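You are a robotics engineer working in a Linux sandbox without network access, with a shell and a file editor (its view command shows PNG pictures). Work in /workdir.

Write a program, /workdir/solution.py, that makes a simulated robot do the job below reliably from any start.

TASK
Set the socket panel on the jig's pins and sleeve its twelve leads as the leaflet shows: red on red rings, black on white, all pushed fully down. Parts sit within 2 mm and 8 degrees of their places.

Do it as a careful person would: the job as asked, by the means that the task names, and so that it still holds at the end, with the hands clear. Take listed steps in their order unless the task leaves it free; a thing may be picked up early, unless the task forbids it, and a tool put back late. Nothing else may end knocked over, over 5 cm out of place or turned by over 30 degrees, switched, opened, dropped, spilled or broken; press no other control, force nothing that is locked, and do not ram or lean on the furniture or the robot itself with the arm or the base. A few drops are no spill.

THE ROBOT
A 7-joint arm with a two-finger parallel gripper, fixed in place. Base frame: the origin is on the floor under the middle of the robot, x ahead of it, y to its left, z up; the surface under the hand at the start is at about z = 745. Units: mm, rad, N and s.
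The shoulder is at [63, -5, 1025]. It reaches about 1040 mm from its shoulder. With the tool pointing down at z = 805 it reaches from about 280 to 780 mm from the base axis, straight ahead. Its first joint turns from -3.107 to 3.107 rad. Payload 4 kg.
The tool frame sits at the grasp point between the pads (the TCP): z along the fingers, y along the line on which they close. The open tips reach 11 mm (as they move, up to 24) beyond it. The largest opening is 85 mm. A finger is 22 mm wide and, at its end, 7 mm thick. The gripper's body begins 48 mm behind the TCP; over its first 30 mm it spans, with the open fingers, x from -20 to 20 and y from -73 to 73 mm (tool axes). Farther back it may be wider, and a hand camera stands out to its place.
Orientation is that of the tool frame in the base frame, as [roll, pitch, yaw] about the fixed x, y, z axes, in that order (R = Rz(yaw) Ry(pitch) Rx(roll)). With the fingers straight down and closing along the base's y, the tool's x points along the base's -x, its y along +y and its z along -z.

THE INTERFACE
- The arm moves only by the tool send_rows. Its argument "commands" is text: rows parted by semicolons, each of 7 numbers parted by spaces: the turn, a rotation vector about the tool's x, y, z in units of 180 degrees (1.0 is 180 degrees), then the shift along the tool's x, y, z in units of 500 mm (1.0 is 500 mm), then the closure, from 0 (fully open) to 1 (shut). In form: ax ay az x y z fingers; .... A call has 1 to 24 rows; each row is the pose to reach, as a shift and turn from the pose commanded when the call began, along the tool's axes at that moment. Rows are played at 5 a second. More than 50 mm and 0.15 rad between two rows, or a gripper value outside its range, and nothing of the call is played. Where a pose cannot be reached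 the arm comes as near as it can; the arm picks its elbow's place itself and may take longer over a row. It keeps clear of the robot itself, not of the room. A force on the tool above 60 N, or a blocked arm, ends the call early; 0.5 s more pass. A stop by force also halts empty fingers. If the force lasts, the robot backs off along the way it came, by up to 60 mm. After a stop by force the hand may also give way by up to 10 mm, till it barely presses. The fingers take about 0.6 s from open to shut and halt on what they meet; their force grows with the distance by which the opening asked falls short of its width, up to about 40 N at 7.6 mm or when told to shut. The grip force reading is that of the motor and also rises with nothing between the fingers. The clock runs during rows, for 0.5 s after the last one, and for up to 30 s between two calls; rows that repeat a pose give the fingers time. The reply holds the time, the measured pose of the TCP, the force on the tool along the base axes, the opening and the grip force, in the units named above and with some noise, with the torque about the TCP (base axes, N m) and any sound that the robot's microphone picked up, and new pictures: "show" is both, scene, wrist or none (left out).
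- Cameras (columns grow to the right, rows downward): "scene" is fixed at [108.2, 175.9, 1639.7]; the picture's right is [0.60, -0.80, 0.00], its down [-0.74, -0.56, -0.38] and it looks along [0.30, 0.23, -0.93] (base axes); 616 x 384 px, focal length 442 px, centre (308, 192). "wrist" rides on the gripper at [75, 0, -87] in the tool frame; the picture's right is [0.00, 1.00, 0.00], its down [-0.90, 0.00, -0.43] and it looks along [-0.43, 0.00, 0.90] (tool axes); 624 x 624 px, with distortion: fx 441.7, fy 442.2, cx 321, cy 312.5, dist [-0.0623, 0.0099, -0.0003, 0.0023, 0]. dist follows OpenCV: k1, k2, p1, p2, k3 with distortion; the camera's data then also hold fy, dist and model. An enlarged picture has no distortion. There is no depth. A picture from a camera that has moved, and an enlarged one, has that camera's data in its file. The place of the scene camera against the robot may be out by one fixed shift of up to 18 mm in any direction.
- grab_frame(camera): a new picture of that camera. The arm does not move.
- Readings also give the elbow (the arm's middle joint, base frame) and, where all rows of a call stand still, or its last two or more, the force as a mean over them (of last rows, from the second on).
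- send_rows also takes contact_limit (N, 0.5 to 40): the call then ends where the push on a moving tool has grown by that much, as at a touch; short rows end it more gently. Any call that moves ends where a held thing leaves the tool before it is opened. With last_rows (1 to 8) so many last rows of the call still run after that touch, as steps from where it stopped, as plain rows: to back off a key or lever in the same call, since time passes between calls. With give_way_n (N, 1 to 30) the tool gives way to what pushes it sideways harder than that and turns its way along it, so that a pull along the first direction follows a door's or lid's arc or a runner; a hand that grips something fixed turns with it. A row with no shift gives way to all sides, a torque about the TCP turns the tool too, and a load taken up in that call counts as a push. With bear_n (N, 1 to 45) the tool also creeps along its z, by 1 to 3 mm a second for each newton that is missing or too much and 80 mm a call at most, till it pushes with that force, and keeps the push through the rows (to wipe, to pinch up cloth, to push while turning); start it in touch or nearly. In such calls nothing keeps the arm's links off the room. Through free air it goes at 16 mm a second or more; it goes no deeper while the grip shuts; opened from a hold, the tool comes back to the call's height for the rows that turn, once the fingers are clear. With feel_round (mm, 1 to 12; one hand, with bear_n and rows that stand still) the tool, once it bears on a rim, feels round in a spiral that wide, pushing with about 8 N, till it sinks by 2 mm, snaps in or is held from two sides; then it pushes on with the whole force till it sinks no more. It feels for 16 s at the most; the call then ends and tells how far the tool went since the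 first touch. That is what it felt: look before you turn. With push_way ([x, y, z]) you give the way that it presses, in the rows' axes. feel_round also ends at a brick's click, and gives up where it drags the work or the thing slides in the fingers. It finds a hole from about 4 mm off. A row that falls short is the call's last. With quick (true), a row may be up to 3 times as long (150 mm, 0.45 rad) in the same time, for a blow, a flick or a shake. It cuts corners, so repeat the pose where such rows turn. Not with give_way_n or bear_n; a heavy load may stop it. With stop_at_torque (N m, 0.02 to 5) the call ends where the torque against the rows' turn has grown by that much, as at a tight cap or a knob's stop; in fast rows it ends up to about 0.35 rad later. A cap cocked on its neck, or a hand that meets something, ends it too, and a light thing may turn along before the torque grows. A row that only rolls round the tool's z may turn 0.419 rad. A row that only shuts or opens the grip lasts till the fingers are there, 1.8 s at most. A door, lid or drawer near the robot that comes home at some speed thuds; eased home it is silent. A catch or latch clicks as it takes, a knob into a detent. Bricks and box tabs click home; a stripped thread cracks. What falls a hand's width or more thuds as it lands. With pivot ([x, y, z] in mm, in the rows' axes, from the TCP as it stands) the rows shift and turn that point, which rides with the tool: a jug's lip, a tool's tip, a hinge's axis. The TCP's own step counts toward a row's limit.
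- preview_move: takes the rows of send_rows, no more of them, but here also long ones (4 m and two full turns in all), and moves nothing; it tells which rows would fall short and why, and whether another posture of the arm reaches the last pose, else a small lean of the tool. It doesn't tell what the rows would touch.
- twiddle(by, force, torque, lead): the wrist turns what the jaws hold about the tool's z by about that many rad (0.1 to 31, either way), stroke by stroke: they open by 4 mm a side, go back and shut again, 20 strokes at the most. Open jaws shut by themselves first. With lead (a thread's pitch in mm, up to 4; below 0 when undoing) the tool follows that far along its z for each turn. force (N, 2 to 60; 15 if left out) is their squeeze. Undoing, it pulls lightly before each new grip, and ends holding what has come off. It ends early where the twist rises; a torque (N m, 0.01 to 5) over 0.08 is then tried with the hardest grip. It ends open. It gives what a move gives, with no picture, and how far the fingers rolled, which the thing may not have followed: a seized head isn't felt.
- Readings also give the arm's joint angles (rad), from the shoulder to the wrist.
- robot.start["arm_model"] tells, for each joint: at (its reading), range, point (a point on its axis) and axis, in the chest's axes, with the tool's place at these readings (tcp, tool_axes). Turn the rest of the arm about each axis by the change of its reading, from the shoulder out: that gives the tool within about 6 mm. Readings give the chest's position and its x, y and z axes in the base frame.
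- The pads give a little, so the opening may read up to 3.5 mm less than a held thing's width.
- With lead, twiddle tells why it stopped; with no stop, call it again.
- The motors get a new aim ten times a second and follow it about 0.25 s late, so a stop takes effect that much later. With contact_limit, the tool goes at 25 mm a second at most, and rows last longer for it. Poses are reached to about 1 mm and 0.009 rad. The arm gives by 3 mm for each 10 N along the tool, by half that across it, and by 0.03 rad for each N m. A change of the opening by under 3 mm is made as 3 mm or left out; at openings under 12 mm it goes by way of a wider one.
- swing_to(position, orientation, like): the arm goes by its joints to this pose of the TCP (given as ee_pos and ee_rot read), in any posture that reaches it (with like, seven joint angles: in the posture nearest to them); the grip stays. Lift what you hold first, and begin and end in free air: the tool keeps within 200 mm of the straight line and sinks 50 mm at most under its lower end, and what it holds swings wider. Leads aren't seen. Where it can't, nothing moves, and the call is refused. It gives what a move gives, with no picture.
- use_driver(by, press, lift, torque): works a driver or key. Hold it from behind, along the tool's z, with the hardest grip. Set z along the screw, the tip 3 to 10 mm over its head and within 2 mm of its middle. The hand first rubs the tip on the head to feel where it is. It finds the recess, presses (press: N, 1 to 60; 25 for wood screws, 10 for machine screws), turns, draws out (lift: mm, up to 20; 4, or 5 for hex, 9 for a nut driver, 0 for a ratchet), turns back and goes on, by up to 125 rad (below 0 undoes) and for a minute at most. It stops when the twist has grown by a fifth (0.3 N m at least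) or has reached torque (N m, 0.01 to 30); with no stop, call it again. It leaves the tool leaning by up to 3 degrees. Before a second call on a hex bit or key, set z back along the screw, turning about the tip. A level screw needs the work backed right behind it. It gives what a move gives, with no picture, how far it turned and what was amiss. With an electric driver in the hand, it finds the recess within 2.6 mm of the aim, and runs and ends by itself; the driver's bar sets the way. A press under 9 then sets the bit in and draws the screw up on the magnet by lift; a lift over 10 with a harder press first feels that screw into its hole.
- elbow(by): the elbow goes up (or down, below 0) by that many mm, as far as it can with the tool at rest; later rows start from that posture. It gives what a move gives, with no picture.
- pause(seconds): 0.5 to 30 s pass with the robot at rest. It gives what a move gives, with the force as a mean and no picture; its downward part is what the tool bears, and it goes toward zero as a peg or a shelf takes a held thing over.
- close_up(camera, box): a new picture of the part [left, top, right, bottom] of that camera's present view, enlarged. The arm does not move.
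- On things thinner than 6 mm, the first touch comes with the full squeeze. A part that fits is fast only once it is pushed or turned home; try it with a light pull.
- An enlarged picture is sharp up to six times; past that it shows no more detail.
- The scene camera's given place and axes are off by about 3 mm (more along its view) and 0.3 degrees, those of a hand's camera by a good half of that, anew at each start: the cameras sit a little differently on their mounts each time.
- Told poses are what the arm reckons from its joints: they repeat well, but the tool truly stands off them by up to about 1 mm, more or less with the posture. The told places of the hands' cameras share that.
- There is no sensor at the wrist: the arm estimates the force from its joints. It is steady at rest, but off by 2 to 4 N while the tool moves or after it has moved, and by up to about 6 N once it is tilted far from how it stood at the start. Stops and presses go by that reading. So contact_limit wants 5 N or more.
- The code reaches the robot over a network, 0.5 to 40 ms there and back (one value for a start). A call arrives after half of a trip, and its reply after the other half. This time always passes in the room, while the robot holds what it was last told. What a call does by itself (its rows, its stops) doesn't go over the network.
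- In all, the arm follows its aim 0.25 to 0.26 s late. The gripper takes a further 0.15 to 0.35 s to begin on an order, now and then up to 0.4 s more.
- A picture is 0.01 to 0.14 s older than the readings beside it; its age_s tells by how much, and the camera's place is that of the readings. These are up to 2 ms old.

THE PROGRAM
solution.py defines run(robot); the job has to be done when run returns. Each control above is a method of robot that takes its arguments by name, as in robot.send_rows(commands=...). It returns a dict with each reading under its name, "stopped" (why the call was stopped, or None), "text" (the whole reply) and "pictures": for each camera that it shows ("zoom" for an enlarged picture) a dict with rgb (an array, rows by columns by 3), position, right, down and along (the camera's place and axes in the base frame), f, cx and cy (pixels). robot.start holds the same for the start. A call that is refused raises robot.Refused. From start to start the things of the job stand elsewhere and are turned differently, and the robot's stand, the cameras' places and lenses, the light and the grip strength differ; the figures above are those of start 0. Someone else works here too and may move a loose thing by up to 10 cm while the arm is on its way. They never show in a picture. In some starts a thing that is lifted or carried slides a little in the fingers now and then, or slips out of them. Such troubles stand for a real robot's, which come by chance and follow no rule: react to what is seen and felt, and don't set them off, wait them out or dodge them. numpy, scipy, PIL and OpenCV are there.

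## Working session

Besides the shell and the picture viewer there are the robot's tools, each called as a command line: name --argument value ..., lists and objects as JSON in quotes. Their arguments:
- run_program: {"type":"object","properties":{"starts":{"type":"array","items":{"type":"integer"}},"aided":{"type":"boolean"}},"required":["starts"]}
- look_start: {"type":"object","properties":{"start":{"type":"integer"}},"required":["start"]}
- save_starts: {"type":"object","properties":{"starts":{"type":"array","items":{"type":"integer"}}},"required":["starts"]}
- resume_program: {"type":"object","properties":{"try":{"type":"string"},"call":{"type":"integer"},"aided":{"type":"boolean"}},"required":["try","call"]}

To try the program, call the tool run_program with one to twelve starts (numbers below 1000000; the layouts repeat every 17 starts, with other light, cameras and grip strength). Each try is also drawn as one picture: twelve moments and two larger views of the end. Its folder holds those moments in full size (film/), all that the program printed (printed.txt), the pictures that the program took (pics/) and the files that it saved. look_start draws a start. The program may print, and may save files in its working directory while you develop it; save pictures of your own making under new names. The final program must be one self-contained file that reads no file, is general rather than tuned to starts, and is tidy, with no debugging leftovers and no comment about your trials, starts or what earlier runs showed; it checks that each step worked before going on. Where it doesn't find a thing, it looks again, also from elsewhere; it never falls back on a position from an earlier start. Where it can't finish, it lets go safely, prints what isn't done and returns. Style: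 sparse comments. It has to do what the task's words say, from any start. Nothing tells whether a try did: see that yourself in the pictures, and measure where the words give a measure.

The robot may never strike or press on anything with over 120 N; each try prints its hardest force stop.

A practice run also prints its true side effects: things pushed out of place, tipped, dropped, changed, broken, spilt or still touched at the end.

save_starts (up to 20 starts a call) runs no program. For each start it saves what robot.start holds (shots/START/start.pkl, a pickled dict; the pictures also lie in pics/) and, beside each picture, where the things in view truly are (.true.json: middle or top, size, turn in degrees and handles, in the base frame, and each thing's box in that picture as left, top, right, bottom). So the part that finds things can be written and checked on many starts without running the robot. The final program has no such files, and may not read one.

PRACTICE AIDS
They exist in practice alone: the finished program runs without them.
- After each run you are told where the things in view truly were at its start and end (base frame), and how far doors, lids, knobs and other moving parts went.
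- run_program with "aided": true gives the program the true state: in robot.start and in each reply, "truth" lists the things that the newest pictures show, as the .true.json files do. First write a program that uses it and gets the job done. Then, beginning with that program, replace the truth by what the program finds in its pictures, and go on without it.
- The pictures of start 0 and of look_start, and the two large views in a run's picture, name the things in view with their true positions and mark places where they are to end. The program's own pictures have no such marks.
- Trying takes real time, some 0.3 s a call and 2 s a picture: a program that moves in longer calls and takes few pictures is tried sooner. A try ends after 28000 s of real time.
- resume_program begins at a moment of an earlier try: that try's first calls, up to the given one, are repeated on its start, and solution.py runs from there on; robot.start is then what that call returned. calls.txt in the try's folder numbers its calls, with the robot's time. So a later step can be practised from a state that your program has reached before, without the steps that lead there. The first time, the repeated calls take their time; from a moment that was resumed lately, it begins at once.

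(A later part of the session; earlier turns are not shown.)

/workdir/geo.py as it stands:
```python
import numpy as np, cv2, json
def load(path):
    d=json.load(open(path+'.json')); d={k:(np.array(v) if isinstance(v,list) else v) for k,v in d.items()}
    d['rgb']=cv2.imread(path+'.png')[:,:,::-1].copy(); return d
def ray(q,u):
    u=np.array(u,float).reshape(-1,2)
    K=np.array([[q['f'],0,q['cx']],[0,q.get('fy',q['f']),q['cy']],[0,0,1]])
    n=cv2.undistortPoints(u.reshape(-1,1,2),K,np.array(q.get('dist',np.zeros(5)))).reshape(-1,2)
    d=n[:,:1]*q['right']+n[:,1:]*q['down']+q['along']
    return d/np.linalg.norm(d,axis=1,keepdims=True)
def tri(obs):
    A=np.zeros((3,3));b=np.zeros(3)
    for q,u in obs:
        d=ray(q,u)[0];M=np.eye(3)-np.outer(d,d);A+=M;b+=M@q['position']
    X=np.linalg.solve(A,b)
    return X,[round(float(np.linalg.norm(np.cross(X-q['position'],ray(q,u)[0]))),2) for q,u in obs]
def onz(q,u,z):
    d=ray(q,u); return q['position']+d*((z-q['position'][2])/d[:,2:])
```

```bash
cd /workdir && cat src/f_world.py src/g_plan.py
```

```text
# ---------------------------------------------------------------- what stands on the table

class Sleeve:
    def __init__(self, colour, place):
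        self.colour, self.place, self.inspected, self.failed = colour, place, False, []


class World:
    """The things seen so far, as columns that stand on the table."""

    def __init__(self):
        self.jig = self.panel = self.leaflet = self.grid = None
        self.plates, self.sleeves, self.sleeved = [], [], set()

    def leads(self):
        return to_world(self.panel, LEADS)

    def floors(self):
        """What a sleeve can lie on, highest first: place, size and top."""
        floors = [(self.jig, JIG_SIZE, JIG_BASE)] + [(place, size, PLATE_TOP) for place, size, _ in self.plates]
        if self.panel is not None:
            floors.append((self.panel, PANEL_SIZE, self.panel[2]))
        return sorted(floors, key=lambda floor: -floor[2])

    def floor(self, point, margin=0.0):
        for place, size, top in self.floors():
            if (np.abs(to_local(place, point[:3])[:2]) < np.divide(size, 2) + margin).all():
                return top
        return TABLE

    def columns(self, without=None):
        """Rows of x, y, heading, half length, half width and top."""
        rows = []

        def add(place, spots, size, top):
            for x, y, _ in (to_world(place, [*spot[:2], 0]) for spot in spots):
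                rows.append((x, y, place[3], size[0] / 2, size[1] / 2, top))
        add(self.jig, [(0, 0)], JIG_SIZE, JIG_BASE)
        add(self.jig, [(-BLOCK_X, 0), (BLOCK_X, 0)], BLOCK_SIZE, JIG_TOP)
        add(self.jig, [(0, 0)], RIB_SIZE, JIG_TOP)
        add(self.jig, PINS, (4.5, 4.5), PIN_TOP)
        for place, size, count in self.plates:
            add(place, [(0, 0)], size, PLATE_TOP)
            add(place, [(32 * (i + 0.5 - count / 2), y) for i in range(count) for y in (-18, 18)], (2, 2), PLATE_TOP + 7)
        if self.panel is not None and without is not self.panel:
            add(self.panel, [(0, 0)], PANEL_SIZE, self.panel[2])
            add(self.panel, LEADS, (2, 2), self.panel[2] + LEAD_HEIGHT)
            add(self.panel, LEADS[list(self.sleeved)], (7, 7), self.panel[2] + RESTING)
        for sleeve in self.sleeves:
            if sleeve is not without:
                add(sleeve.place, [(0, 0)], (SLEEVE_LENGTH, 2 * SLEEVE_RADIUS), sleeve.place[2] + SLEEVE_RADIUS)
        return np.array(rows)

    def leaflet_gap(self, points):
        if self.leaflet is None:
            return np.full(points.shape[:-1], np.inf)
        x, y, z = np.moveaxis(to_local(self.leaflet, points), -1, 0)
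        return np.max([np.abs(x) - LEAFLET_WIDTH / 2, z * np.sin(LEAFLET_LEAN) - y * np.cos(LEAFLET_LEAN),
                       y - LEAFLET_DEPTH, z - LEAFLET_HEIGHT], axis=0)

    def tall_gap(self, points):
        """How far points are from the leaflet and from things that are not part of the job."""
        i, j = np.clip(self.grid.cells(points).round().astype(int), 0, self.grid.n - 1).T
        return min(self.leaflet_gap(points).min(), np.maximum(self.to_clutter[j, i], points[:, 2] - CLUTTER_TOP).min())

    def map_clutter(self, views):
        """Marks what covers the table in every view and is none of the known things."""
        self.grid = grid = Grid(self.jig, 700, 5)
        points = grid.points(TABLE)
        green, seen = np.zeros((2, grid.n, grid.n), bool)
        for view in views:
            visible = view.sees(points) & ~self.behind_leaflet(view, points)
            green |= visible & (view.sample('green', points) > 0.07)
            seen |= visible
        table = np.zeros(green.shape, np.uint8)
        cv2.fillConvexPoly(table, cv2.convexHull(cv2.findNonZero(opened(green, 5))), 1)
        known = np.zeros(green.shape, np.uint8)
        for place, size, _ in self.floors():
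            cv2.fillConvexPoly(known, grid.cells(to_world(place, corners(np.add(size, 40)))).round().astype(np.int32), 1)
        clutter = opened(seen & ~green & (known == 0) & (cv2.erode(table, np.ones((5, 5), np.uint8)) > 0), 5)
        self.to_clutter = cv2.distanceTransform(1 - clutter, cv2.DIST_L2, 5) * grid.step - 15
        self.to_edge = cv2.distanceTransform(table, cv2.DIST_L2, 5) * grid.step

    def behind_leaflet(self, view, points):
        steps = np.linspace(0, 0.8, 17).reshape(-1, *[1] * points.ndim)
        return self.leaflet_gap(points + steps * (view.centre - points)).min(axis=0) < 4

    def behind_sleeved(self, view, point):
        return any(apart(view.at_height(point, self.panel[2] + height), self.leads()[i]) < 5
                   for i in self.sleeved for height in (0, 5, 10, 15, 20))

    def on_table(self, point, margin):
        i, j = np.clip(self.grid.cells(point).round().astype(int), 0, self.grid.n - 1)
        return self.to_edge[j, i] > margin and self.to_clutter[j, i] > 0


def opened(mask, size):
    return cv2.morphologyEx(mask.astype(np.uint8), cv2.MORPH_OPEN, np.ones((size, size), np.uint8))


def gap(columns, points, most=25.0):
    """How far the nearest point is from the columns; below zero where one is inside."""
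    points = points[points[:, 2] < columns[:, 5].max(initial=0) + most]
    if not len(points):
        return most
    low, high = points.min(axis=0), points.max(axis=0)
    reach = np.hypot(columns[:, 3], columns[:, 4])[:, None] + most
    near = (columns[:, :2] + reach > low[:2]).all(axis=1) & (columns[:, :2] - reach < high[:2]).all(axis=1)
    x, y, heading, length, width, top = columns[near & (columns[:, 5] + most > low[2])].T[:, :, None]
    dx, dy = points[:, 0] - x, points[:, 1] - y
    out = np.array([np.abs(dx * np.cos(heading) + dy * np.sin(heading)) - length,
                    np.abs(dy * np.cos(heading) - dx * np.sin(heading)) - width, points[:, 2] - top])
    distance = np.linalg.norm(np.maximum(out, 0), axis=0) + np.minimum(out.max(axis=0), 0)
    return float(distance.min(initial=most))


def settle_sleeve(views, world, colour, guess):
    """Fits a sleeve that the first view shows at guess, trying each thing that it may lie on."""
    best, best_share = None, 0.0
    for top in {TABLE, *(floor[2] for floor in world.floors())}:
        place = np.r_[views[0].at_height(guess[:3], top + SLEEVE_RADIUS), guess[3], 0]
        if top in (world.floor(place, 4), world.floor(place, -4)):
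            place, share = fit(views, sleeve_outline, colour, place, [3, 3, 0, 0.3, 0], (4, 2.5, 1.5, 1))
            if top != world.floor(place, 2) or any(world.floor(point) > top for point in centre_line(place)):
                share *= 0.7
            if share > best_share:
                best, best_share = place, share
    return best, best_share


def find_sleeves(views, world):
    """The loose sleeves, the clearest first."""
    def is_new(line):
        return all(np.linalg.norm((line[:, None] - centre_line(other.place))[..., :2], axis=2).min() > 4.5
                   for other in sleeves)
    spotted, sleeves = [], []
    for view in views:
        middle = view.at_height(view.centre + view.axes[2], TABLE)
        for colour, guess, score in spot_sleeves(view, middle, view.centre[2] - TABLE, TABLE + SLEEVE_RADIUS):
            if world.on_table(guess, 0) and not world.behind_leaflet(view, guess[:3]) and not world.behind_sleeved(view, guess[:3]):
                spotted.append((score * unit(view.centre - guess[:3])[2], colour, guess, view))
    for score, colour, guess, view in sorted(spotted, key=lambda spot: -spot[0]):
        if is_new(guess[None, :3]) and has_colour([view], colour, guess):
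            near = [view] + [other for other in views if other is not view and unit(other.centre - guess[:3])[2] > 0.7]
            place, share = settle_sleeve(near, world, colour, guess)
            if share > 0.5 and is_new(centre_line(place)) and has_colour(near, colour, place):
                sleeves.append(Sleeve(colour, place))
                sleeves[-1].score = (round(score, 2), round(share, 2))
    return sleeves

# ---------------------------------------------------------------- planning

PICK_TILT, MOUNT_TILT, PICK_LEAD = rad(-30), rad(60), 6.5
HOVER = 60.0
TIP = np.array([0, 0, fingertip(0)])
HELD = TIP + [11 - 7.3, 0, 0]
MOUTH = HELD + SLEEVE_LENGTH / 2 * np.array([-np.cos(PICK_TILT), 0, -np.sin(PICK_TILT)])
PRESS_POINT = TIP + [13, 0, 0]
TIGHT, SNUG, ROOMY = 0.6, 1.2, 3.5


class Grasp:
    """A way to take a thing: the hand's turn and tilt, and where its lowest point goes beside the thing's middle."""

    def __init__(self, turn, tilt, ahead, aside, width, spare, depth, worth=0.0):
        self.turn, self.tilt, self.ahead, self.aside, self.depth, self.worth = turn, tilt, ahead, aside, depth, worth
        self.width, self.opening, self.margin = round(width), round(width + spare, 1), spare / 2 - abs(aside)
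        self.ready = (tilt, ahead, width) == (PICK_TILT, PICK_LEAD, 2 * SLEEVE_RADIUS)

    def hand(self, place):
        heading = place[3] + self.turn
        point = place[:3] + self.ahead * direction(heading) + self.aside * direction(heading + np.pi / 2)
        low = [-11 * np.sign(self.tilt), 0, fingertip(self.width)]
        return hand_at(point - [0, 0, self.depth], low, heading, self.tilt)


def sleeve_grasps():
    """Across the sleeve, by its ends, or askew; only the first kind holds it ready for a lead."""
    ways = [(0, PICK_TILT, PICK_LEAD, 2.0)]
    ways += [(0, rad(tilt), ahead, 0) for tilt, ahead in ((0, 0), (0, 7), (0, -7), (0, 12), (0, -12), (30, -2), (-30, 2))]
    ways += [(90, rad(tilt), ahead, 0) for tilt, ahead in ((0, 0), (0, 4), (0, -4), (25, -2), (-25, 2), (40, -1), (0, 7), (0, -7))]
    ways += [(0, 0, ahead, -0.3) for ahead in (16, -16)] + [(90, 0, ahead, -0.6) for ahead in (9, -9)]
    ways += [(turn, 0, ahead, -0.6) for turn in (15, -15, 78, -78, 30, -30, 66, -66, 45, -45, 55, -55) for ahead in (0, 4.5, -4.5)]
    ways += [(turn, rad(tilt), ahead, -0.8) for tilt, ahead in ((25, -2), (-25, 2), (40, -0.5), (52, 1))
             for turn in (0, 90, 15, -15, 78, -78, 66, -66, 30, -30)]
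    for (turn, tilt, ahead, worth), (spare, aside), flip in itertools.product(
            ways, ((9, 0), (5.5, 0), (5.5, 1.3), (5.5, -1.3), (5.5, 2), (5.5, -2)), (0, np.pi)):
        width = SLEEVE_LENGTH * abs(np.sin(rad(turn))) + 2 * SLEEVE_RADIUS * np.cos(rad(turn))
        yield Grasp(rad(turn) + flip, tilt, ahead, aside, width, spare, SLEEVE_RADIUS - 0.5, worth)


def panel_grasps():
    for tilt, ahead, depth, spare, turn in itertools.product(
            (0, rad(15), rad(-15)), (0, 13, -13, 26, -26, 39, -39, 52, -52), (5.5, 3.5), (14, 6), (0, np.pi)):
        yield Grasp(turn, tilt, ahead - 11 * np.sign(tilt), 0, PANEL_SIZE[1], spare, depth + 8 * abs(tilt))


def hand_gap(world, columns, place, opening, load=()):
    """How much room the hand has, apart from the fingertips."""
    points = tool_point(place, np.vstack([hand_points(opening), *load]))
    return min(gap(columns, points), points[:, 2].min() - TABLE, world.tall_gap(points) - 8)


def usable(arm, world, columns, place, opening, lift=HOVER):
    return (hand_gap(world, columns, place, opening) > 4 and world.tall_gap(tool_point(place, finger_points(opening, opening, 6))) > 2
            and min(arm.posture(place)[1], arm.posture(place + UP * lift)[1]) > 0.1)


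def plan_grasp(arm, world, thing, place, grasps, failed=()):
    """The first of the grasps with room to spare, else the one with the most."""
    def rank(grasp):
        if grasp.margin < TIGHT:
            return -np.inf
        repeats = sum((grasp.turn, grasp.tilt, grasp.ahead) == (other.turn, other.tilt, other.ahead) for other in failed)
        return min(grasp.margin, 2 * SNUG) + min(grasp.worth, 4 * (grasp.margin - SNUG)) - 1.5 * repeats
    columns = world.columns(without=thing)
    best, best_rank, fits = None, -np.inf, {}
    for grasp in grasps:
        way = grasp.turn, grasp.tilt, grasp.ahead
        if rank(grasp) > best_rank and fits.get(way, True):
            hand = grasp.hand(place)
            higher = columns[columns[:, 5] > place[2] - grasp.depth]
            grasp.margin = min(grasp.margin, gap(higher, tool_point(hand, finger_points(grasp.opening, grasp.width)), 5))
            if rank(grasp) > best_rank:
                fits[way] = usable(arm, world, columns, hand, grasp.opening)
                if fits[way]:
                    best, best_rank = grasp, rank(grasp)
    return best


def plan_spot(arm, world, grasp, near):
    """A free place on the table to lay a held sleeve, from which it can be taken ready for a lead."""
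    columns = world.columns()
    spots = Grid(world.jig, 400, 20).points(TABLE + SLEEVE_RADIUS).reshape(-1, 3)
    home = to_world(world.jig, [0, -90, 0])
    for spot in sorted(spots, key=lambda spot: apart(spot, near) + 2 * apart(spot, home)):
        if world.on_table(spot, 60) and gap(columns, spot[None], 50) > 36 and world.tall_gap(spot[None]) > 50:
            for turn in (0, 0.8, -0.8, 1.6, -1.6, 2.4, -2.4, 3.1):
                place = np.r_[spot, near[3] + turn, 0]
                ready = [other for other in sleeve_grasps() if other.ready and other.margin > ROOMY]
                if usable(arm, world, columns, grasp.hand(place), grasp.opening) and plan_grasp(arm, world, None, place, ready):
                    return place
    raise Trouble('there is no free place to lay a sleeve')


def plan_roll(arm, world, sleeve):
    """Where shut fingertips bear on a wedged sleeve, and the shift of theirs that rolls it out the farthest."""
    columns = world.columns(without=sleeve)
    place, tip = sleeve.place, np.array([0, 0, fingertip(0)])
    top = place[:3] + [0, 0, SLEEVE_RADIUS]
    walls, higher = columns[columns[:, 5] > place[2]], columns[columns[:, 5] > top[2] + 0.5]
    options = []
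    for way in (direction(place[3] + np.pi / 2), direction(place[3] - np.pi / 2)):
        openness = []
        for distance in range(16):
            points = centre_line(place, 3) + distance * way
            gaps = [gap(walls, point[None]) for point in points]
            if world.floor(points[1], -3) != world.floor(place) or (distance and min(gaps) < min(least, 4) - 0.3):
                break
            least = min(gaps) if not distance else least
            openness.append(np.mean(gaps))
        for turn, ahead, aside in itertools.product(np.arange(12) * np.pi / 6, np.arange(-9, 9.1, 1.5), (0, 3, -3, 6, -6)):
            hand = hand_at(top + ahead * way + aside * direction(place[3]), tip, place[3] + turn, 0)
            under = top - np.arange(-1, 17)[:, None, None] * way + [[2], [-2]] * direction(place[3])
            covered = (np.abs(to_local(hand, under)[..., :2]) < (11, 7)).all(axis=(1, 2))
            distance = min(np.argmin(np.r_[covered, False]) - 2, len(openness) - 1)
            if distance > 0:
                options.append((openness[distance] - openness[0] - 0.1 * abs(aside), hand, np.r_[2 * distance * way, 0, 0]))
    for gain, hand, shift in sorted(options, key=lambda option: -option[0]):
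        if (gain > 0.3 and all(gap(higher, tool_point(hand + k * shift - UP * 0.3, finger_points(0, 0)), 5) > 0.9 for k in (0, 0.5, 1))
                and usable(arm, world, columns, hand, 0) and usable(arm, world, columns, hand + shift, 0)):
            return hand, shift
    return None


def routes(arm, world, goal, load):
    """Ways to a place that keep the hand and its load clear, the lowest and shortest first."""
    def room(place):
        return hand_gap(world, columns, place, arm.opening, [finger_points(arm.opening, arm.opening, 6), *load])
    columns, start, goal = world.columns(), arm.aim, arm.unwrapped(goal)
    least = min(12, room(start) - 1, room(goal) - 1)
    azimuth = min((arm.azimuth(start) + arm.azimuth(goal)) / 2, MAST_AZIMUTH - 0.5)
    ways = [[]]
    for rise, radius in sorted(itertools.product((0, 30, 70, 130, 220), (0, 560, 440)), key=lambda way: way[0] + 80 * bool(way[1])):
        z = min(start[2], goal[2]) + rise
        first, last = (np.r_[place[:2], max(z, place[2]), place[3:]] for place in (start, goal))
        inward = np.r_[arm.shoulder[:2] + radius * direction(azimuth)[:2], max(z, TABLE + 110)]
        if radius:
            ways.append([first, np.r_[inward, (start[3] + goal[3]) / 2, 0], last])
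            ways.append([first, np.r_[inward, start[3], 0], np.r_[inward, goal[3], 0], last])
        elif rise:
            ways.append([first, last])
    for stops in ways:
        stops = [start, *stops, goal]
        path = [place for a, b in zip(stops, stops[1:]) if np.abs(b - a).max() > 1e-6 for place in line(a, b)] or [goal]
        if all(room(place) > least and arm.posture(place)[1] > 0 for place in path[:-1]):
            yield path


def plan_mount(arm, world, tip):
    """The heading along or across the rows of leads that suits the arm best for putting on a sleeve."""
    columns = world.columns()
    options = []
    for quarter in range(4):
        hand = hand_at(tip, MOUTH, world.panel[3] + quarter * np.pi / 2, MOUNT_TILT)
        if usable(arm, world, columns, hand - UP * 8, 12, 45):
            options.append((min(arm.posture(hand)[1], 0.5) - 0.15 * (quarter % 2) - 0.01 * quarter, hand[3]))
    if not options:
        raise Trouble('the arm cannot reach a lead')
    return max(options)[1]
```

```bash
cd /workdir && cat src/h_job.py; cat exp/dbg.py exp/e14.py res.py dev.py
```

```text
# ---------------------------------------------------------------- the job

class Job:
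    def __init__(self, robot):
        self.robot, self.arm, self.world = robot, Arm(robot), World()
        self.seated, self.colours, self.pressed, self.held = False, None, set(), None

    # ------------------------------------------------------------ moving and looking

    def go(self, goal, load=()):
        arm = self.arm
        for _ in range(2):
            for path in itertools.islice(routes(arm, self.world, goal, load), 5):
                if arm.can_follow(path):
                    return arm.play(path + path[-1:] * 2)
            arm.raise_elbow()
        raise Trouble('there is no way for the arm')

    def look_down(self, point, height, headings=(0, 0.7, -0.7, 1.4, -1.4)):
        """A picture from about so high above a point."""
        arm, world = self.arm, self.world
        columns = world.columns()
        for lean, higher, heading in itertools.product((0, 0.25, 0.5), (0, 50), arm.azimuth(point) + np.array(headings)):
            eye = point[:3] + (height + higher) * ([0, 0, 1] - np.tan(lean) * direction(arm.azimuth(point)))
            goal = hand_at(eye, arm.lens.centre, heading, rad(25) + lean)
            if hand_gap(world, columns, goal, OPEN) > 12 and arm.posture(goal)[1] > 0.15:
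                self.go(goal)
                arm.grip(OPEN)
                return arm.look()
        raise Trouble('the arm cannot look there')

    def find_bench(self):
        arm = self.arm
        scene = View(self.robot.start['pictures']['scene'])
        ahead = arm.azimuth(scene.at_height(scene.centre + scene.axes[2], TABLE))
        calibrated = False
        for radius, turn in itertools.product((500, 400), (0, 0.45, -0.45, -0.9, -1.35)):
            azimuth = min(ahead + turn, MAST_AZIMUTH - 0.4)
            arm.unwind(np.r_[arm.shoulder[:2] + radius * direction(azimuth)[:2], TABLE + 355, azimuth, rad(20)])
            view = arm.look()
            calibrated = calibrated or arm.calibrate(view)
            self.world.jig = find_jig([view])
            if self.world.jig is not None:
                return
        raise Trouble('the jig was not found')

    def survey(self, shift=(0, 0)):
        """Looks over the whole work place from high up."""
        arm, world = self.arm, self.world
        side = np.sign(to_local(world.jig, arm.position)[0]) or 1
        views = []
        for x in (260 * side, 0, -260 * side):
            point = to_world(world.jig, [x + shift[0], shift[1] - 70, 0])
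            goal = np.r_[point[:2], TABLE + 335, arm.azimuth(point), rad(20)]
            arm.move(goal) if world.grid is None else self.go(goal)
            arm.grip(OPEN)
            views.append(arm.look())
        self.refit_jig(views, 5)
        if world.grid is None:
            world.leaflet, world.plates = find_leaflet(views), find_plates(views, world.jig)
        if not self.seated:
            world.panel = find_panel(views, world.jig, 450, TABLE + PANEL_HEIGHT + 4)
            if world.panel is not None and world.panel[2] < TABLE + PANEL_HEIGHT + 6:
                world.panel[2] = TABLE + PANEL_HEIGHT
        if world.grid is None:
            world.map_clutter(views)
        world.sleeves = find_sleeves(views, world)

    def refit_jig(self, views, reach):
        place, share = fit(views, JIG_OUTLINE, 'white', np.r_[self.world.jig[:2], JIG_TOP, self.world.jig[3], 0],
                           [reach, reach, 0, 0.03, 0], (reach, 2, 1, 0.6))
        in_sight = np.mean([view.sees(to_world(place, JIG_OUTLINE[:, 0])).mean() for view in views])
        if not self.seated and share > 0.6 and in_sight > 0.3:
            self.world.jig = place
            return True
        return False

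    def inspect(self, point):
        """Takes a close look from above and renews what is known round a point."""
        world = self.world
        view = self.look_down(np.r_[point[:2], TABLE], 230)
        self.refit_jig([view], 4)
        for i, (place, size, count) in enumerate(world.plates):
            if view.sees(to_world(place, corners(size))).sum() >= 3:
                place, share = fit([view], rectangle(size), 'white', place, [3, 3, 0, 0.02, 0], (4, 2, 1))
                if share > 0.6:
                    world.plates[i] = place, size, count
        old = world.sleeves
        world.sleeves = [sleeve for sleeve in old if apart(sleeve.place, point) > 110 or not view.sees(centre_line(sleeve.place)).all()]
        for sleeve in world.sleeves:
            sleeve.inspected = False
        for sleeve in find_sleeves([view], world):
            if all(apart(sleeve.place, other.place) > 6 for other in world.sleeves):
                sleeve.inspected = apart(sleeve.place, point) < 70
                sleeve.failed = next((other.failed for other in old if apart(other.place, sleeve.place) < 5), [])
                world.sleeves.append(sleeve)

    # ------------------------------------------------------------ loose sleeves

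    def sight(self, sleeve):
        """Measures a sleeve from where the hand is; returns whether it is still as it was thought to lie."""
        view = self.arm.zoom(sleeve.place[:3], 55)
        place, _ = fit([view], sleeve_outline, sleeve.colour, sleeve.place, [4, 4, 0, 0.2, 0], (6, 3.5, 2))
        place, share = fit([view], sleeve_outline, sleeve.colour, place, [1, 1, 0, 0.1, 0], (1.5, 0.8, 0.5))
        if share < 0.45 or not has_colour([view], sleeve.colour, place):
            return None
        return place

    def take_sleeve(self, sleeve, grasp):
        arm, world = self.arm, self.world
        self.go(grasp.hand(sleeve.place) + UP * HOVER)
        arm.grip(grasp.opening)
        place = self.sight(sleeve)
        if place is None or apart(place, sleeve.place) > (3 if sleeve.inspected else 6):
            sleeve.failed.append(grasp)
            self.inspect(sleeve.place)
            return False
        reach = fingertip(grasp.width) - fingertip(grasp.opening)
        height, touched = arm.lower(grasp.hand(place), TIP, (24, 16), (8, 3, -7))
        if not touched or height + reach > 1.5:
            sleeve.failed.append(grasp)
            arm.rise(HOVER - height)
            self.inspect(sleeve.place)
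            return False
        arm.rise(0.6 + reach)
        arm.grip(0)
        held = 5 < arm.width < 23
        if held:
            arm.rise(HOVER)
            held = 5 < arm.width < 23
        else:
            arm.grip(grasp.opening)
            arm.rise(HOVER)
        if held:
            world.sleeves.remove(sleeve)
            self.held = sleeve, grasp
        else:
            sleeve.failed.append(grasp)
            self.inspect(sleeve.place)
        return held

    def lay_down(self):
        arm, world = self.arm, self.world
        sleeve, grasp = self.held
        if arm.width < 9 and abs(np.sin(grasp.turn)) > 0.1:
            grasp = Grasp(0, grasp.tilt, grasp.ahead, 0, 2 * SLEEVE_RADIUS, 9, grasp.depth)
        place = plan_spot(arm, world, grasp, sleeve.place)
        self.go(grasp.hand(place) + UP * 40)
        arm.lower(grasp.hand(place), TIP, (7,), (-7,))
        arm.rise(0.5)
        self.let_go(round(arm.width) + 9)
        world.sleeves.append(Sleeve(sleeve.colour, place))
        arm.rise(HOVER)

    def let_go(self, opening):
        self.held = None
        self.arm.grip(opening)

    def roll_out(self, sleeve):
        arm = self.arm
        plan = plan_roll(arm, self.world, sleeve)
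        if plan is None:
            raise Trouble(f'a {sleeve.colour} sleeve lies where it cannot be taken')
        hand, shift = plan
        self.go(hand + UP * HOVER)
        arm.grip(0)
        place = self.sight(sleeve)
        if place is not None and apart(place, sleeve.place) < 3:
            hand[:2] += place[:2] - sleeve.place[:2]
            height, touched = arm.lower(hand, TIP, (17, 10), (4, -7))
            if touched and abs(height) < 2.5:
                arm.rise(-2)
                arm.move(arm.aim + shift, 1.5)
            arm.rise(HOVER, 6)
        self.inspect(sleeve.place + shift / 2)

    def handle(self, sleeves, keep):
        """One step towards having one of the sleeves in the hand; returns whether it is there and ready."""
        arm, world = self.arm, self.world
        plans = []
        for sleeve in sorted(sleeves, key=lambda sleeve: len(sleeve.failed)):
            grasp = plan_grasp(arm, world, sleeve, sleeve.place, sleeve_grasps(), sleeve.failed)
            worth = -1 if grasp is None else min(grasp.margin, ROOMY) + 3 * (keep and grasp.ready)
            plans.append((worth - len(sleeve.failed), sleeve, grasp))
            if plans[-1][0] >= ROOMY + 3 * keep:
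                break
        _, sleeve, grasp = max(plans, key=lambda plan: plan[0])
        if (grasp is None or grasp.margin < ROOMY) and not sleeve.inspected:
            self.inspect(sleeve.place)
        elif grasp is None or (grasp.margin < SNUG and plan_roll(arm, world, sleeve)):
            self.roll_out(sleeve)
        elif self.take_sleeve(sleeve, grasp):
            if keep and grasp.ready and arm.width < 9:
                return True
            self.lay_down()
        return False

    def fetch(self, colour):
        for _ in range(30):
            sleeves = [sleeve for sleeve in self.world.sleeves if sleeve.colour == colour]
            if not sleeves:
                self.search(colour)
            elif self.handle(sleeves, True):
                return
        raise Trouble(f'no {colour} sleeve could be taken')

    def search(self, colour):
        """Looks again for a sleeve: from high up, then from close by, spot after spot."""
        def found():
            return any(sleeve.colour == colour for sleeve in world.sleeves)
        world = self.world
        self.survey()
        for x, y in ((0, 0), (0, -140), (-180, -80), (180, -80), (-180, 70), (180, 70), (0, 90),
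                     (-340, -100), (340, -100), (-340, 80), (340, 80), (-150, -230), (150, -230)):
            if not found():
                self.inspect(to_world(world.jig, [x, y, 0]))
        if not found():
            raise Trouble(f'no {colour} sleeve was found')

    def clear_jig(self):
        world, checked = self.world, False
        for _ in range(40):
            left = [sleeve for sleeve in world.sleeves if sleeve.place[2] > JIG_BASE and
                    (np.abs(to_local(world.jig, sleeve.place[:3])[:2]) < np.divide(JIG_SIZE, 2) + 4).all()]
            if left:
                self.handle(left, False)
            elif checked:
                return
            else:
                self.inspect(world.jig)
            checked = not left
        raise Trouble('the jig could not be cleared')

    # ------------------------------------------------------------ the panel

    def sight_panel(self, guess):
        view = self.arm.look()
        place, _ = fit([view], RINGS_OUTLINE, 'ring', guess, [5, 5, 4, 0.06, 0.06], (6, 3.5, 2))
        place, share = fit([view], RINGS_OUTLINE, 'ring', place, [1, 1, 1.5, 0.02, 0.03], (1.5, 0.8, 0.5))
        if share < 0.55 or turned_to_dark([view], place, 'black', 1) is not place:
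            return None
        return place

    def seat_panel(self):
        arm, world = self.arm, self.world
        failed = []
        for _ in range(8):
            if world.panel is None:
                raise Trouble('the panel was not found')
            self.clear_jig()
            seat = np.r_[world.jig[:2], JIG_TOP + BOARD, world.jig[3], 0]
            columns = world.columns()
            grasps = [grasp for grasp in panel_grasps() if usable(arm, world, columns, grasp.hand(seat), grasp.opening)]
            grasp = plan_grasp(arm, world, world.panel, world.panel, grasps, failed)
            if grasp is None:
                near = [sleeve for sleeve in world.sleeves if apart(sleeve.place, world.panel) < 90]
                if not near:
                    break
                self.handle(near, False)
                continue
            self.go(grasp.hand(seat) + UP * 35)
            arm.grip(OPEN)
            pins, share = fit([arm.look()], JIG_OUTLINE, 'white', world.jig, [3, 3, 3, 0.02, 0], (4, 2, 1, 0.6))
            if share > 0.3:
                seat = pins + UP * BOARD
            if not self.take_panel(grasp):
                failed.append(grasp)
            elif self.set_panel(grasp, seat):
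                return
        raise Trouble('the panel could not be seated')

    def take_panel(self, grasp):
        arm, world = self.arm, self.world
        self.go(grasp.hand(world.panel) + UP * HOVER)
        arm.grip(grasp.opening)
        place = self.sight_panel(world.panel)
        if place is None:
            self.survey()
            return False
        if place[2] < TABLE + PANEL_HEIGHT + 2.5:
            place[2] = TABLE + PANEL_HEIGHT
        world.panel = place
        _, touched = arm.lower(grasp.hand(place), TIP, (30, 16), (0,))
        if not touched:
            arm.grip(0)
            if 44 < arm.width < 53:
                self.held, world.panel = (place, grasp), None
                arm.rise(HOVER, 10)
                return True
            arm.grip(grasp.opening)
        arm.rise(HOVER)
        self.inspect(place)
        return False

    def set_panel(self, grasp, seat):
        """Lowers the panel onto the pins, lets go, and returns whether it is then seen to sit on them."""
        arm, world = self.arm, self.world
        def held_at(place):
            return (place[:3] - arm.position) @ arm.axes
        nominal = grasp.hand(seat)
        outline = corners(PANEL_SIZE, z=-PANEL_HEIGHT)
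        load = (to_world(seat, np.linspace(outline, np.roll(outline, 1, axis=0), 12).reshape(-1, 3)) - nominal[:3]) @ tool_axes(nominal)
        self.go(nominal + UP * 24, [load])
        place = seat + UP * 24
        for nudge in ((0, 0), (0, 0), (1.2, 0), (-1.2, 0), (0, 1.2), (0, -1.2)):
            place = self.sight_panel(place)
            if place is None:
                raise Trouble('the panel is not seen in the hand')
            point, turn = held_at(place), wrap(arm.place[3] - place[3])
            goal = hand_at(to_world(seat, [*nudge, 0]), point, seat[3] + turn, arm.place[4] - place[4] * np.cos(turn))
            height, touched = arm.lower(goal, point, (20, 14, 10.5), (-6,))
            if touched and 1.5 < height < 7.5:
                arm.feel(arm.aim - UP * (height + 8), 1.0, 12)
            place = self.sight_panel(np.r_[arm.where(point), seat[3:]])
            if place is not None and np.abs(to_local(seat, to_world(place, PINS)) - PINS).max() < 2.2:
                break
            arm.rise(24 - height, 6)
            place = seat + UP * 24
        else:
            raise Trouble('the panel does not go onto the pins')
        self.let_go(grasp.opening)
        arm.rise(35, 8)
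        world.panel = self.sight_panel(seat)
        if world.panel is None:
            raise Trouble('the panel is not seen on the jig')
        self.seated = np.abs(to_local(seat, to_world(world.panel, PINS)) - PINS).max() < 1.2
< truncated lines 328-335 >
...IP, (20,), (-7,))
        self.let_go(grasp.opening)
        self.arm.rise(HOVER)

    def read_rings(self):
        """Glare pales a red ring, so each counts by its reddest look from several sides."""
        world = self.world
        rings = circle(np.zeros(3), RING - 1.7, 16)[:, 0]
        redness = np.full(len(LEADS), -1.0)
        for count, (x, y) in enumerate(((70, -30), (-70, -30), (0, -110), (0, 30), (140, 0), (-140, 0))):
            view = self.look_down(to_world(world.panel, [x, y, 0]), 200)
            place, share = fit([view], RINGS_OUTLINE, 'ring', world.panel, [3, 3, 0, 0.02, 0], (4, 2, 1))
            for i, lead in enumerate(to_world(place, LEADS)):
                if share > 0.5 and view.sees(lead + rings).all():
                    redness[i] = max(redness[i], np.median(view.sample('red', lead + rings)))
            if count and redness.min() > -1 and (redness > 0.17).sum() == SLEEVES['red']:
                return ['red' if value > 0.17 else 'black' for value in redness]
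        raise Trouble('the colours of the rings could not be read')

    # ------------------------------------------------------------ sleeving

    def sight_lead(self, index):
        """The foot of a lead, by the rings round it."""
        world = self.world
        view = self.arm.zoom(world.leads()[index], 85)
        place, share = fit([view], RINGS_OUTLINE, 'ring', world.panel, [2, 2, 0, 0.003, 0], (3.5, 2, 1, 0.5))
        if share < 0.3:
            raise Trouble('the rings are not seen where they were')
        return to_world(place, LEADS[index])

    def sight_held(self, colour):
        """The lower end of the held sleeve in the tool's axes and the hand's tilt that sets it upright."""
        arm = self.arm
        view = arm.zoom(arm.where(HELD), 30)
        guess = np.r_[arm.where(HELD), arm.place[3], arm.place[4] - PICK_TILT]
        place, share = fit([view], sleeve_outline, colour, guess, [0.4, 0.4, 1.5, 0, 0.1], (3, 1.5, 0.8, 0.4))
        mouth = (to_world(place, [-SLEEVE_LENGTH / 2, 0, 0]) - arm.position) @ arm.axes
        tilt = arm.place[4] + np.pi / 2 - place[4]
        if share < 0.4 or abs(tilt - MOUNT_TILT) > 0.2 or np.linalg.norm(mouth - MOUTH) > 4.5:
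            return None
        return mouth, tilt

    def has_sleeve(self, index, colour):
        arm = self.arm
        guess = np.r_[self.world.leads()[index] + [0, 0, RESTING - SLEEVE_LENGTH / 2], arm.place[3], np.pi / 2]
        view = arm.zoom(guess[:3], 45)
        place, share = fit([view], sleeve_outline, colour, guess, [1.5, 1.5, 1.5, 0, 0], (3, 1.5, 0.8))
        return share > 0.35 and has_colour([view], colour, place)

    def mount(self, index, colour):
        """Slips the held sleeve over a lead; returns False where it had to be laid down again."""
        arm, world = self.arm, self.world
        lead = world.leads()[index]
        heading = plan_mount(arm, world, lead + [0, 0, LEAD_HEIGHT])
        aside = direction(heading + np.pi / 2)
        waiting = lead + 13 * aside * np.sign(aside @ (world.panel[:3] - lead)) - 20 * direction(heading) + [0, 0, LEAD_HEIGHT + 10]
        for nudge in (0, 1.3, -1.3, 2.5, -2.5):
            self.go(hand_at(waiting, MOUTH, heading, MOUNT_TILT))
            held = self.sight_held(colour)
            if held is None:
                break
            mouth, tilt = held
            goal = hand_at(self.sight_lead(index) + nudge * direction(heading) + [0, 0, LEAD_HEIGHT], mouth, heading, tilt)
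            columns = world.columns()
            depths = [depth for depth in (8, 7, 6, 5, 4) if gap(columns, tool_point(goal - UP * depth, finger_points(12, 7))) > 0.9]
            if not depths:
                break
            height, touched = arm.lower(goal, mouth, (10, 6, 3), (-depths[0],))
            if height < -3:
                self.let_go(12)
                arm.rise(12 - height, 6)
                arm.move(arm.aim + np.r_[-20 * direction(heading), 0, 0] + UP * 10)
                if not self.has_sleeve(index, colour):
                    raise Trouble(f'a {colour} sleeve missed its lead')
                world.sleeved.add(index)
                return True
            arm.rise(10 - height, 5)
        self.lay_down()
        return False

    def press(self, index):
        """Pushes a sleeve home with the edge of the shut fingertips on its rim, beside the lead."""
        arm, world = self.arm, self.world
        columns, top = world.columns(), np.array([0, 0, RESTING])
        hands = [hand_at(world.leads()[index] + top, PRESS_POINT, world.panel[3] + rad(turn), 0) for turn in (45, 135, -45, -135)]
        hands = [hand for hand in hands if usable(arm, world, columns, hand, 0, 20)]
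        if not hands:
            raise Trouble('the arm cannot reach a sleeve to press it')
        hand = min(hands, key=lambda hand: abs(arm.unwrapped(hand)[3] - arm.aim[3]))
        arm.grip(0)
        self.go(hand + UP * 13)
        lead, nudge = self.sight_lead(index), 0.0
        for _ in range(6):
            goal = hand_at(lead + top + nudge * direction(hand[3]), PRESS_POINT, hand[3], 0)
            height, touched = arm.lower(goal, PRESS_POINT, (9, 5), (-9,))
            home = touched and -2.8 < height < 0.9 and self.push(height)
            arm.move(goal + UP * 13, 8)
            if home:
                self.pressed.add(index)
                return
            nudge += -0.6 if touched and height >= 0.9 else 0.5
        raise Trouble('a sleeve does not go home')

    def push(self, height):
        """Bears down from a touch, harder and harder; returns whether the sleeve snapped home or was home already."""
        arm = self.arm
        start = arm.where(PRESS_POINT)[2]
        while arm.reply['force'][2] < 50 and arm.position[2] - arm.aim[2] < 32:
            arm.play(line(arm.aim, arm.aim - UP * (3 if arm.reply['force'][2] > 35 else 6), 1.5))
            if start - arm.where(PRESS_POINT)[2] > 4.5:
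                return False
            if 'snap' in arm.reply['text']:
                return True
        return height < -0.8

    # ------------------------------------------------------------ all of it

    def work(self):
        world = self.world
        if world.jig is None:
            self.find_bench()
        self.survey()
        if not self.seated:
            self.seat_panel()
        self.colours = self.colours or self.read_rings()
        self.sleeve_all()

    def sleeve_all(self):
        world = self.world
        for colour in SLEEVES:
            leads = [i for i in range(len(LEADS)) if self.colours[i] == colour]
            for index in leads:
                for _ in range(4):
                    if index not in world.sleeved:
                        self.fetch(colour)
                        self.mount(index, colour)
                if index not in world.sleeved:
                    raise Trouble(f'a {colour} sleeve could not be put on')
            for index in leads:
                if index not in self.pressed:
                    self.press(index)

    def stand_clear(self):
        """Lifts the hand and puts down what it holds."""
        arm = self.arm
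        if self.held and arm.width < 4:
            self.held = None
        arm.rise(max(0, TABLE + 110 - arm.aim[2]))
        if self.held:
            self.lay_down() if isinstance(self.held[0], Sleeve) else self.put_back()

    def report(self):
        if not self.seated:
            print('Not done: the panel is not on the pins.')
        if len(self.pressed) < len(LEADS):
            print(f'Not done: {len(LEADS) - len(self.world.sleeved)} leads are bare and '
                  f'{len(self.world.sleeved - self.pressed)} sleeves are not pushed home.')


def run(robot):
    job = Job(robot)
    for _ in range(8):
        try:
            job.work()
            break
        except Trouble as trouble:
            print(f'Trouble: {trouble}.')
            job.stand_clear()
    job.stand_clear()
    job.report()

# ======== dev only
import pickle, time as _time, traceback
np.set_printoptions(precision=2, suppress=True, linewidth=200)
_N=[0]; _ARM=[None]; SAVE=True; _T0=_time.time()
def _fmt(v):
    if isinstance(v,np.ndarray): return str(np.round(v,2).tolist()) if v.size<8 else f'arr{v.shape}'
    if isinstance(v,(float,np.floating)): return f'{v:.2f}'
    if isinstance(v,Sleeve): return f'{v.colour}{np.round(v.place[:4],1).tolist()}'
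    if isinstance(v,Grasp): return f'G(turn{np.degrees(v.turn):.0f} t{np.degrees(v.tilt):.0f} a{v.ahead} s{v.aside} o{v.opening} m{v.margin:.1f})'
    if isinstance(v,(tuple,list)): return '('+','.join(map(_fmt,v))+')' if len(v)<7 else f'list{len(v)}'
    if isinstance(v,(View,World,Arm)): return type(v).__name__
    return str(v)
_D=[0]
def _trace(cls,name,pre=True):
    f=getattr(cls,name)
    def g(self,*a,**k):
        arm=self if isinstance(self,Arm) else self.arm; _ARM[0]=arm
        if pre: print(' '*_D[0]+f"[{arm.reply.get('time',0):.0f}s #{_CALLS[0]}] {name}",*map(_fmt,a))
        if isinstance(self,Job) and (_D[0]==0 or name in('take_panel','set_panel')): _dump(self)
        _D[0]+=1
        try: r=f(self,*a,**k)
        finally: _D[0]-=1
        if not pre: print(' '*_D[0]+f'{name} ->',_fmt(r),'w',arm.width,'F',arm.reply.get('force'))
        elif r is not None and not isinstance(r,View): print(' '*_D[0]+f'  {name} ->',_fmt(r),'w',arm.width)
        return r
    setattr(cls,name,g)
for _n in ('survey','inspect','take_sleeve','lay_down','roll_out','sight','take_panel','set_panel','mount','press','recover','read_rings','search','sight_held','has_sleeve','push','stand_clear'):
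    if hasattr(Job,_n): _trace(Job,_n)
_trace(Arm,'lower',False)
_CALLS=[0]
class _Rb:
    def __init__(s,r): s.r=r
    def __getattr__(s,n):
        v=getattr(s.r,n)
        if n in('start','Refused'): return v
        def g(**k):
            _CALLS[0]+=1; r=v(**k)
            if r.get('stopped') and 'contact_limit' not in k: print('   STOP',n,r['stopped'])
            if n=='preview_move' and r.get('would fall short'): print('   PREVIEW',r['would fall short'].split('(row')[-1][:110],_ARM[0].joints if _ARM[0] else '')
            if 'heard' in r['text']: print('   HEARD',[l for l in r['text'].split('\n') if 'heard' in l],r.get('heard'))
            return r
        return g
_fit=fit
def fit(views,outline,name,guess,spread,reaches):
    p,s=_fit(views,outline,name,guess,spread,reaches)
    if SAVE and len(views)==1 and reaches[-1]<1:
        v=views[0]; e=outline(to_local(p,v.centre)) if callable(outline) else outline
        im=np.ascontiguousarray(np.clip(v.rgb[:,:,::-1]*1.3,0,255).astype(np.uint8)); P=to_world(p,e[:,0])
        for u,ok in zip(v.project(P),v.sees(P)):
            if np.abs(u).max()<3000: cv2.circle(im,(int(u[0]*16),int(u[1]*16)),20,(0,255,255) if ok else (255,90,0),-1,cv2.LINE_AA,4)
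        _N[0]+=1; cv2.putText(im,f'{_N[0]} {name} {s:.2f}',(4,22),0,.7,(255,255,255),2); cv2.imwrite(f'fit{_N[0]:03d}.jpg',im)
        print(' '*_D[0]+f'  fit{_N[0]} {name} {s:.2f}',_fmt(p),'moved',_fmt(p-guess))
    return p,s

def _plain(o): return {k:v for k,v in o.__dict__.items() if k not in('robot','arm','world','reply','lens','sleeves','grid','failed','to_edge','to_clutter')}
def _dump(job):
    w=job.world; L=job.arm.lens
    J=_plain(job); h=J.pop('held'); J['held']=None
    H=h and (_plain(h[0]) if isinstance(h[0],Sleeve) else h[0],_plain(h[1]))
    d=dict(job=J,held=H,arm=_plain(job.arm),world=_plain(w),sleeves=[_plain(s) for s in w.sleeves],lens={k:getattr(L,k) for k in('centre','axes','focal','middle','dist','size')},calls=_CALLS[0])
    if w.grid is not None: d['grid']=(dict(w.grid.__dict__),np.clip(w.to_edge,0,120).astype(np.int8),np.clip(w.to_clutter,-120,120).astype(np.int8))
    import zlib; open(f'state{_CALLS[0]:04d}.bin','wb').write(zlib.compress(pickle.dumps(d)))
def _restore(robot,blob):
    import zlib; d=pickle.loads(zlib.decompress(blob)); N=lambda c:c.__new__(c)
    job=N(Job); job.__dict__.update(d['job']); job.robot=robot; job.arm=a=N(Arm); a.__dict__.update(d['arm']); a.robot=robot; a.reply={}
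    a.lens=N(View); a.lens.__dict__.update(d['lens']); job.world=w=World(); w.__dict__.update(d['world']); _CALLS[0]=d['calls']
    for x in d['sleeves']: s=Sleeve(0,0); s.__dict__.update(x); w.sleeves.append(s)
    if d.get('held'):
        a0,g0=d['held']; g=N(Grasp); g.__dict__.update(g0)
        if isinstance(a0,dict): s=Sleeve(0,0); s.__dict__.update(a0); a0=s
        job.held=a0,g
    if 'grid' in d: w.grid=N(Grid); w.grid.__dict__.update(d['grid'][0]); w.to_edge,w.to_clutter=(x.astype(float) for x in d['grid'][1:])
    return job

_run=run
def run(robot): _run(_Rb(robot))
def run(robot):
    job=Job(_Rb(robot)); job.find_bench(); job.survey(); job.seat_panel(); job.colours=job.read_rings(); print(job.colours)
    i=job.colours.index('red'); job.fetch('red'); job.mount(i,'red'); job.press(i)
    i=job.colours.index('black'); job.fetch('black'); job.mount(i,'black'); job.press(i); _dump(job)
"""python res.py RUN CALL 'code using job'  -> solution.py for resume_program"""
import sys,glob,base64
from dev import build
run=glob.glob(f'runs/{sys.argv[1]}*')[0]; blob=open(f'{run}/state{int(sys.argv[2]):04d}.bin','rb').read()
code=sys.argv[3] if len(sys.argv)>3 else 'job.work()'
open('solution.py','w').write(build()+open('exp/dbg.py').read()+f"\ndef run(robot):\n    import base64; job=_restore(_Rb(robot),base64.b64decode({base64.b64encode(blob)!r})); arm,world=job.arm,job.world\n"+''.join('    '+l+'\n' for l in code.split('\n')))
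print(run)
import sys,glob,json,pickle,os,time
import numpy as np, cv2
from geo import load
from mont import mont
def build(parts=None):
    return ''.join(open(f).read() for f in sorted(glob.glob('/workdir/src/*.py')))
def pics(run,kind='wrist'): return [load(f[:-4]) for f in sorted(glob.glob(f'{run}/pics/*_{kind}.png'))]
def show(a,lo,hi): return cv2.cvtColor((np.clip((a-lo)/(hi-lo),0,1)*255).astype(np.uint8),cv2.COLOR_GRAY2BGR)
def bgr(v): return np.ascontiguousarray(v.rgb[:,:,::-1].astype(np.uint8))
def data():
    out={}
    for f in glob.glob('/workdir/runs/019_*/log.pkl')+glob.glob('/workdir/runs/022_*/log.pkl')+glob.glob('/workdir/runs/025_*/log.pkl'):
        out[int(f.split('start')[1].split('/')[0])%17]=f
    return dict(sorted(out.items()))
def views(G,D,tag):
    out=[]; level=G['View'](D['log'][0]['pic']).level
    for e in D['log']:
        if e['tag']==tag:
            a=G['Arm'].__new__(G['Arm']); a.axes=e['axes']; a.position=e['position']; a.width=e['width']; a.shift=D['shift']; a.level=level
            out.append(a.view(e['pic']))
    return out
def world(G,k):
    w=G['World'](); d=pickle.load(open(f'/tmp/world{k}.pkl','rb')); w.__dict__.update(d); w.sleeves=[G['Sleeve'](*s) for s in d['sleeves']]; w.grid=G['Grid'](w.jig,700,5); return w
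def state(G,run,call):
    G['SAVE']=False
    return G['_restore'](None,open(glob.glob(f'/workdir/runs/{run}*')[0]+f'/state{call:04d}.bin','rb').read())
```

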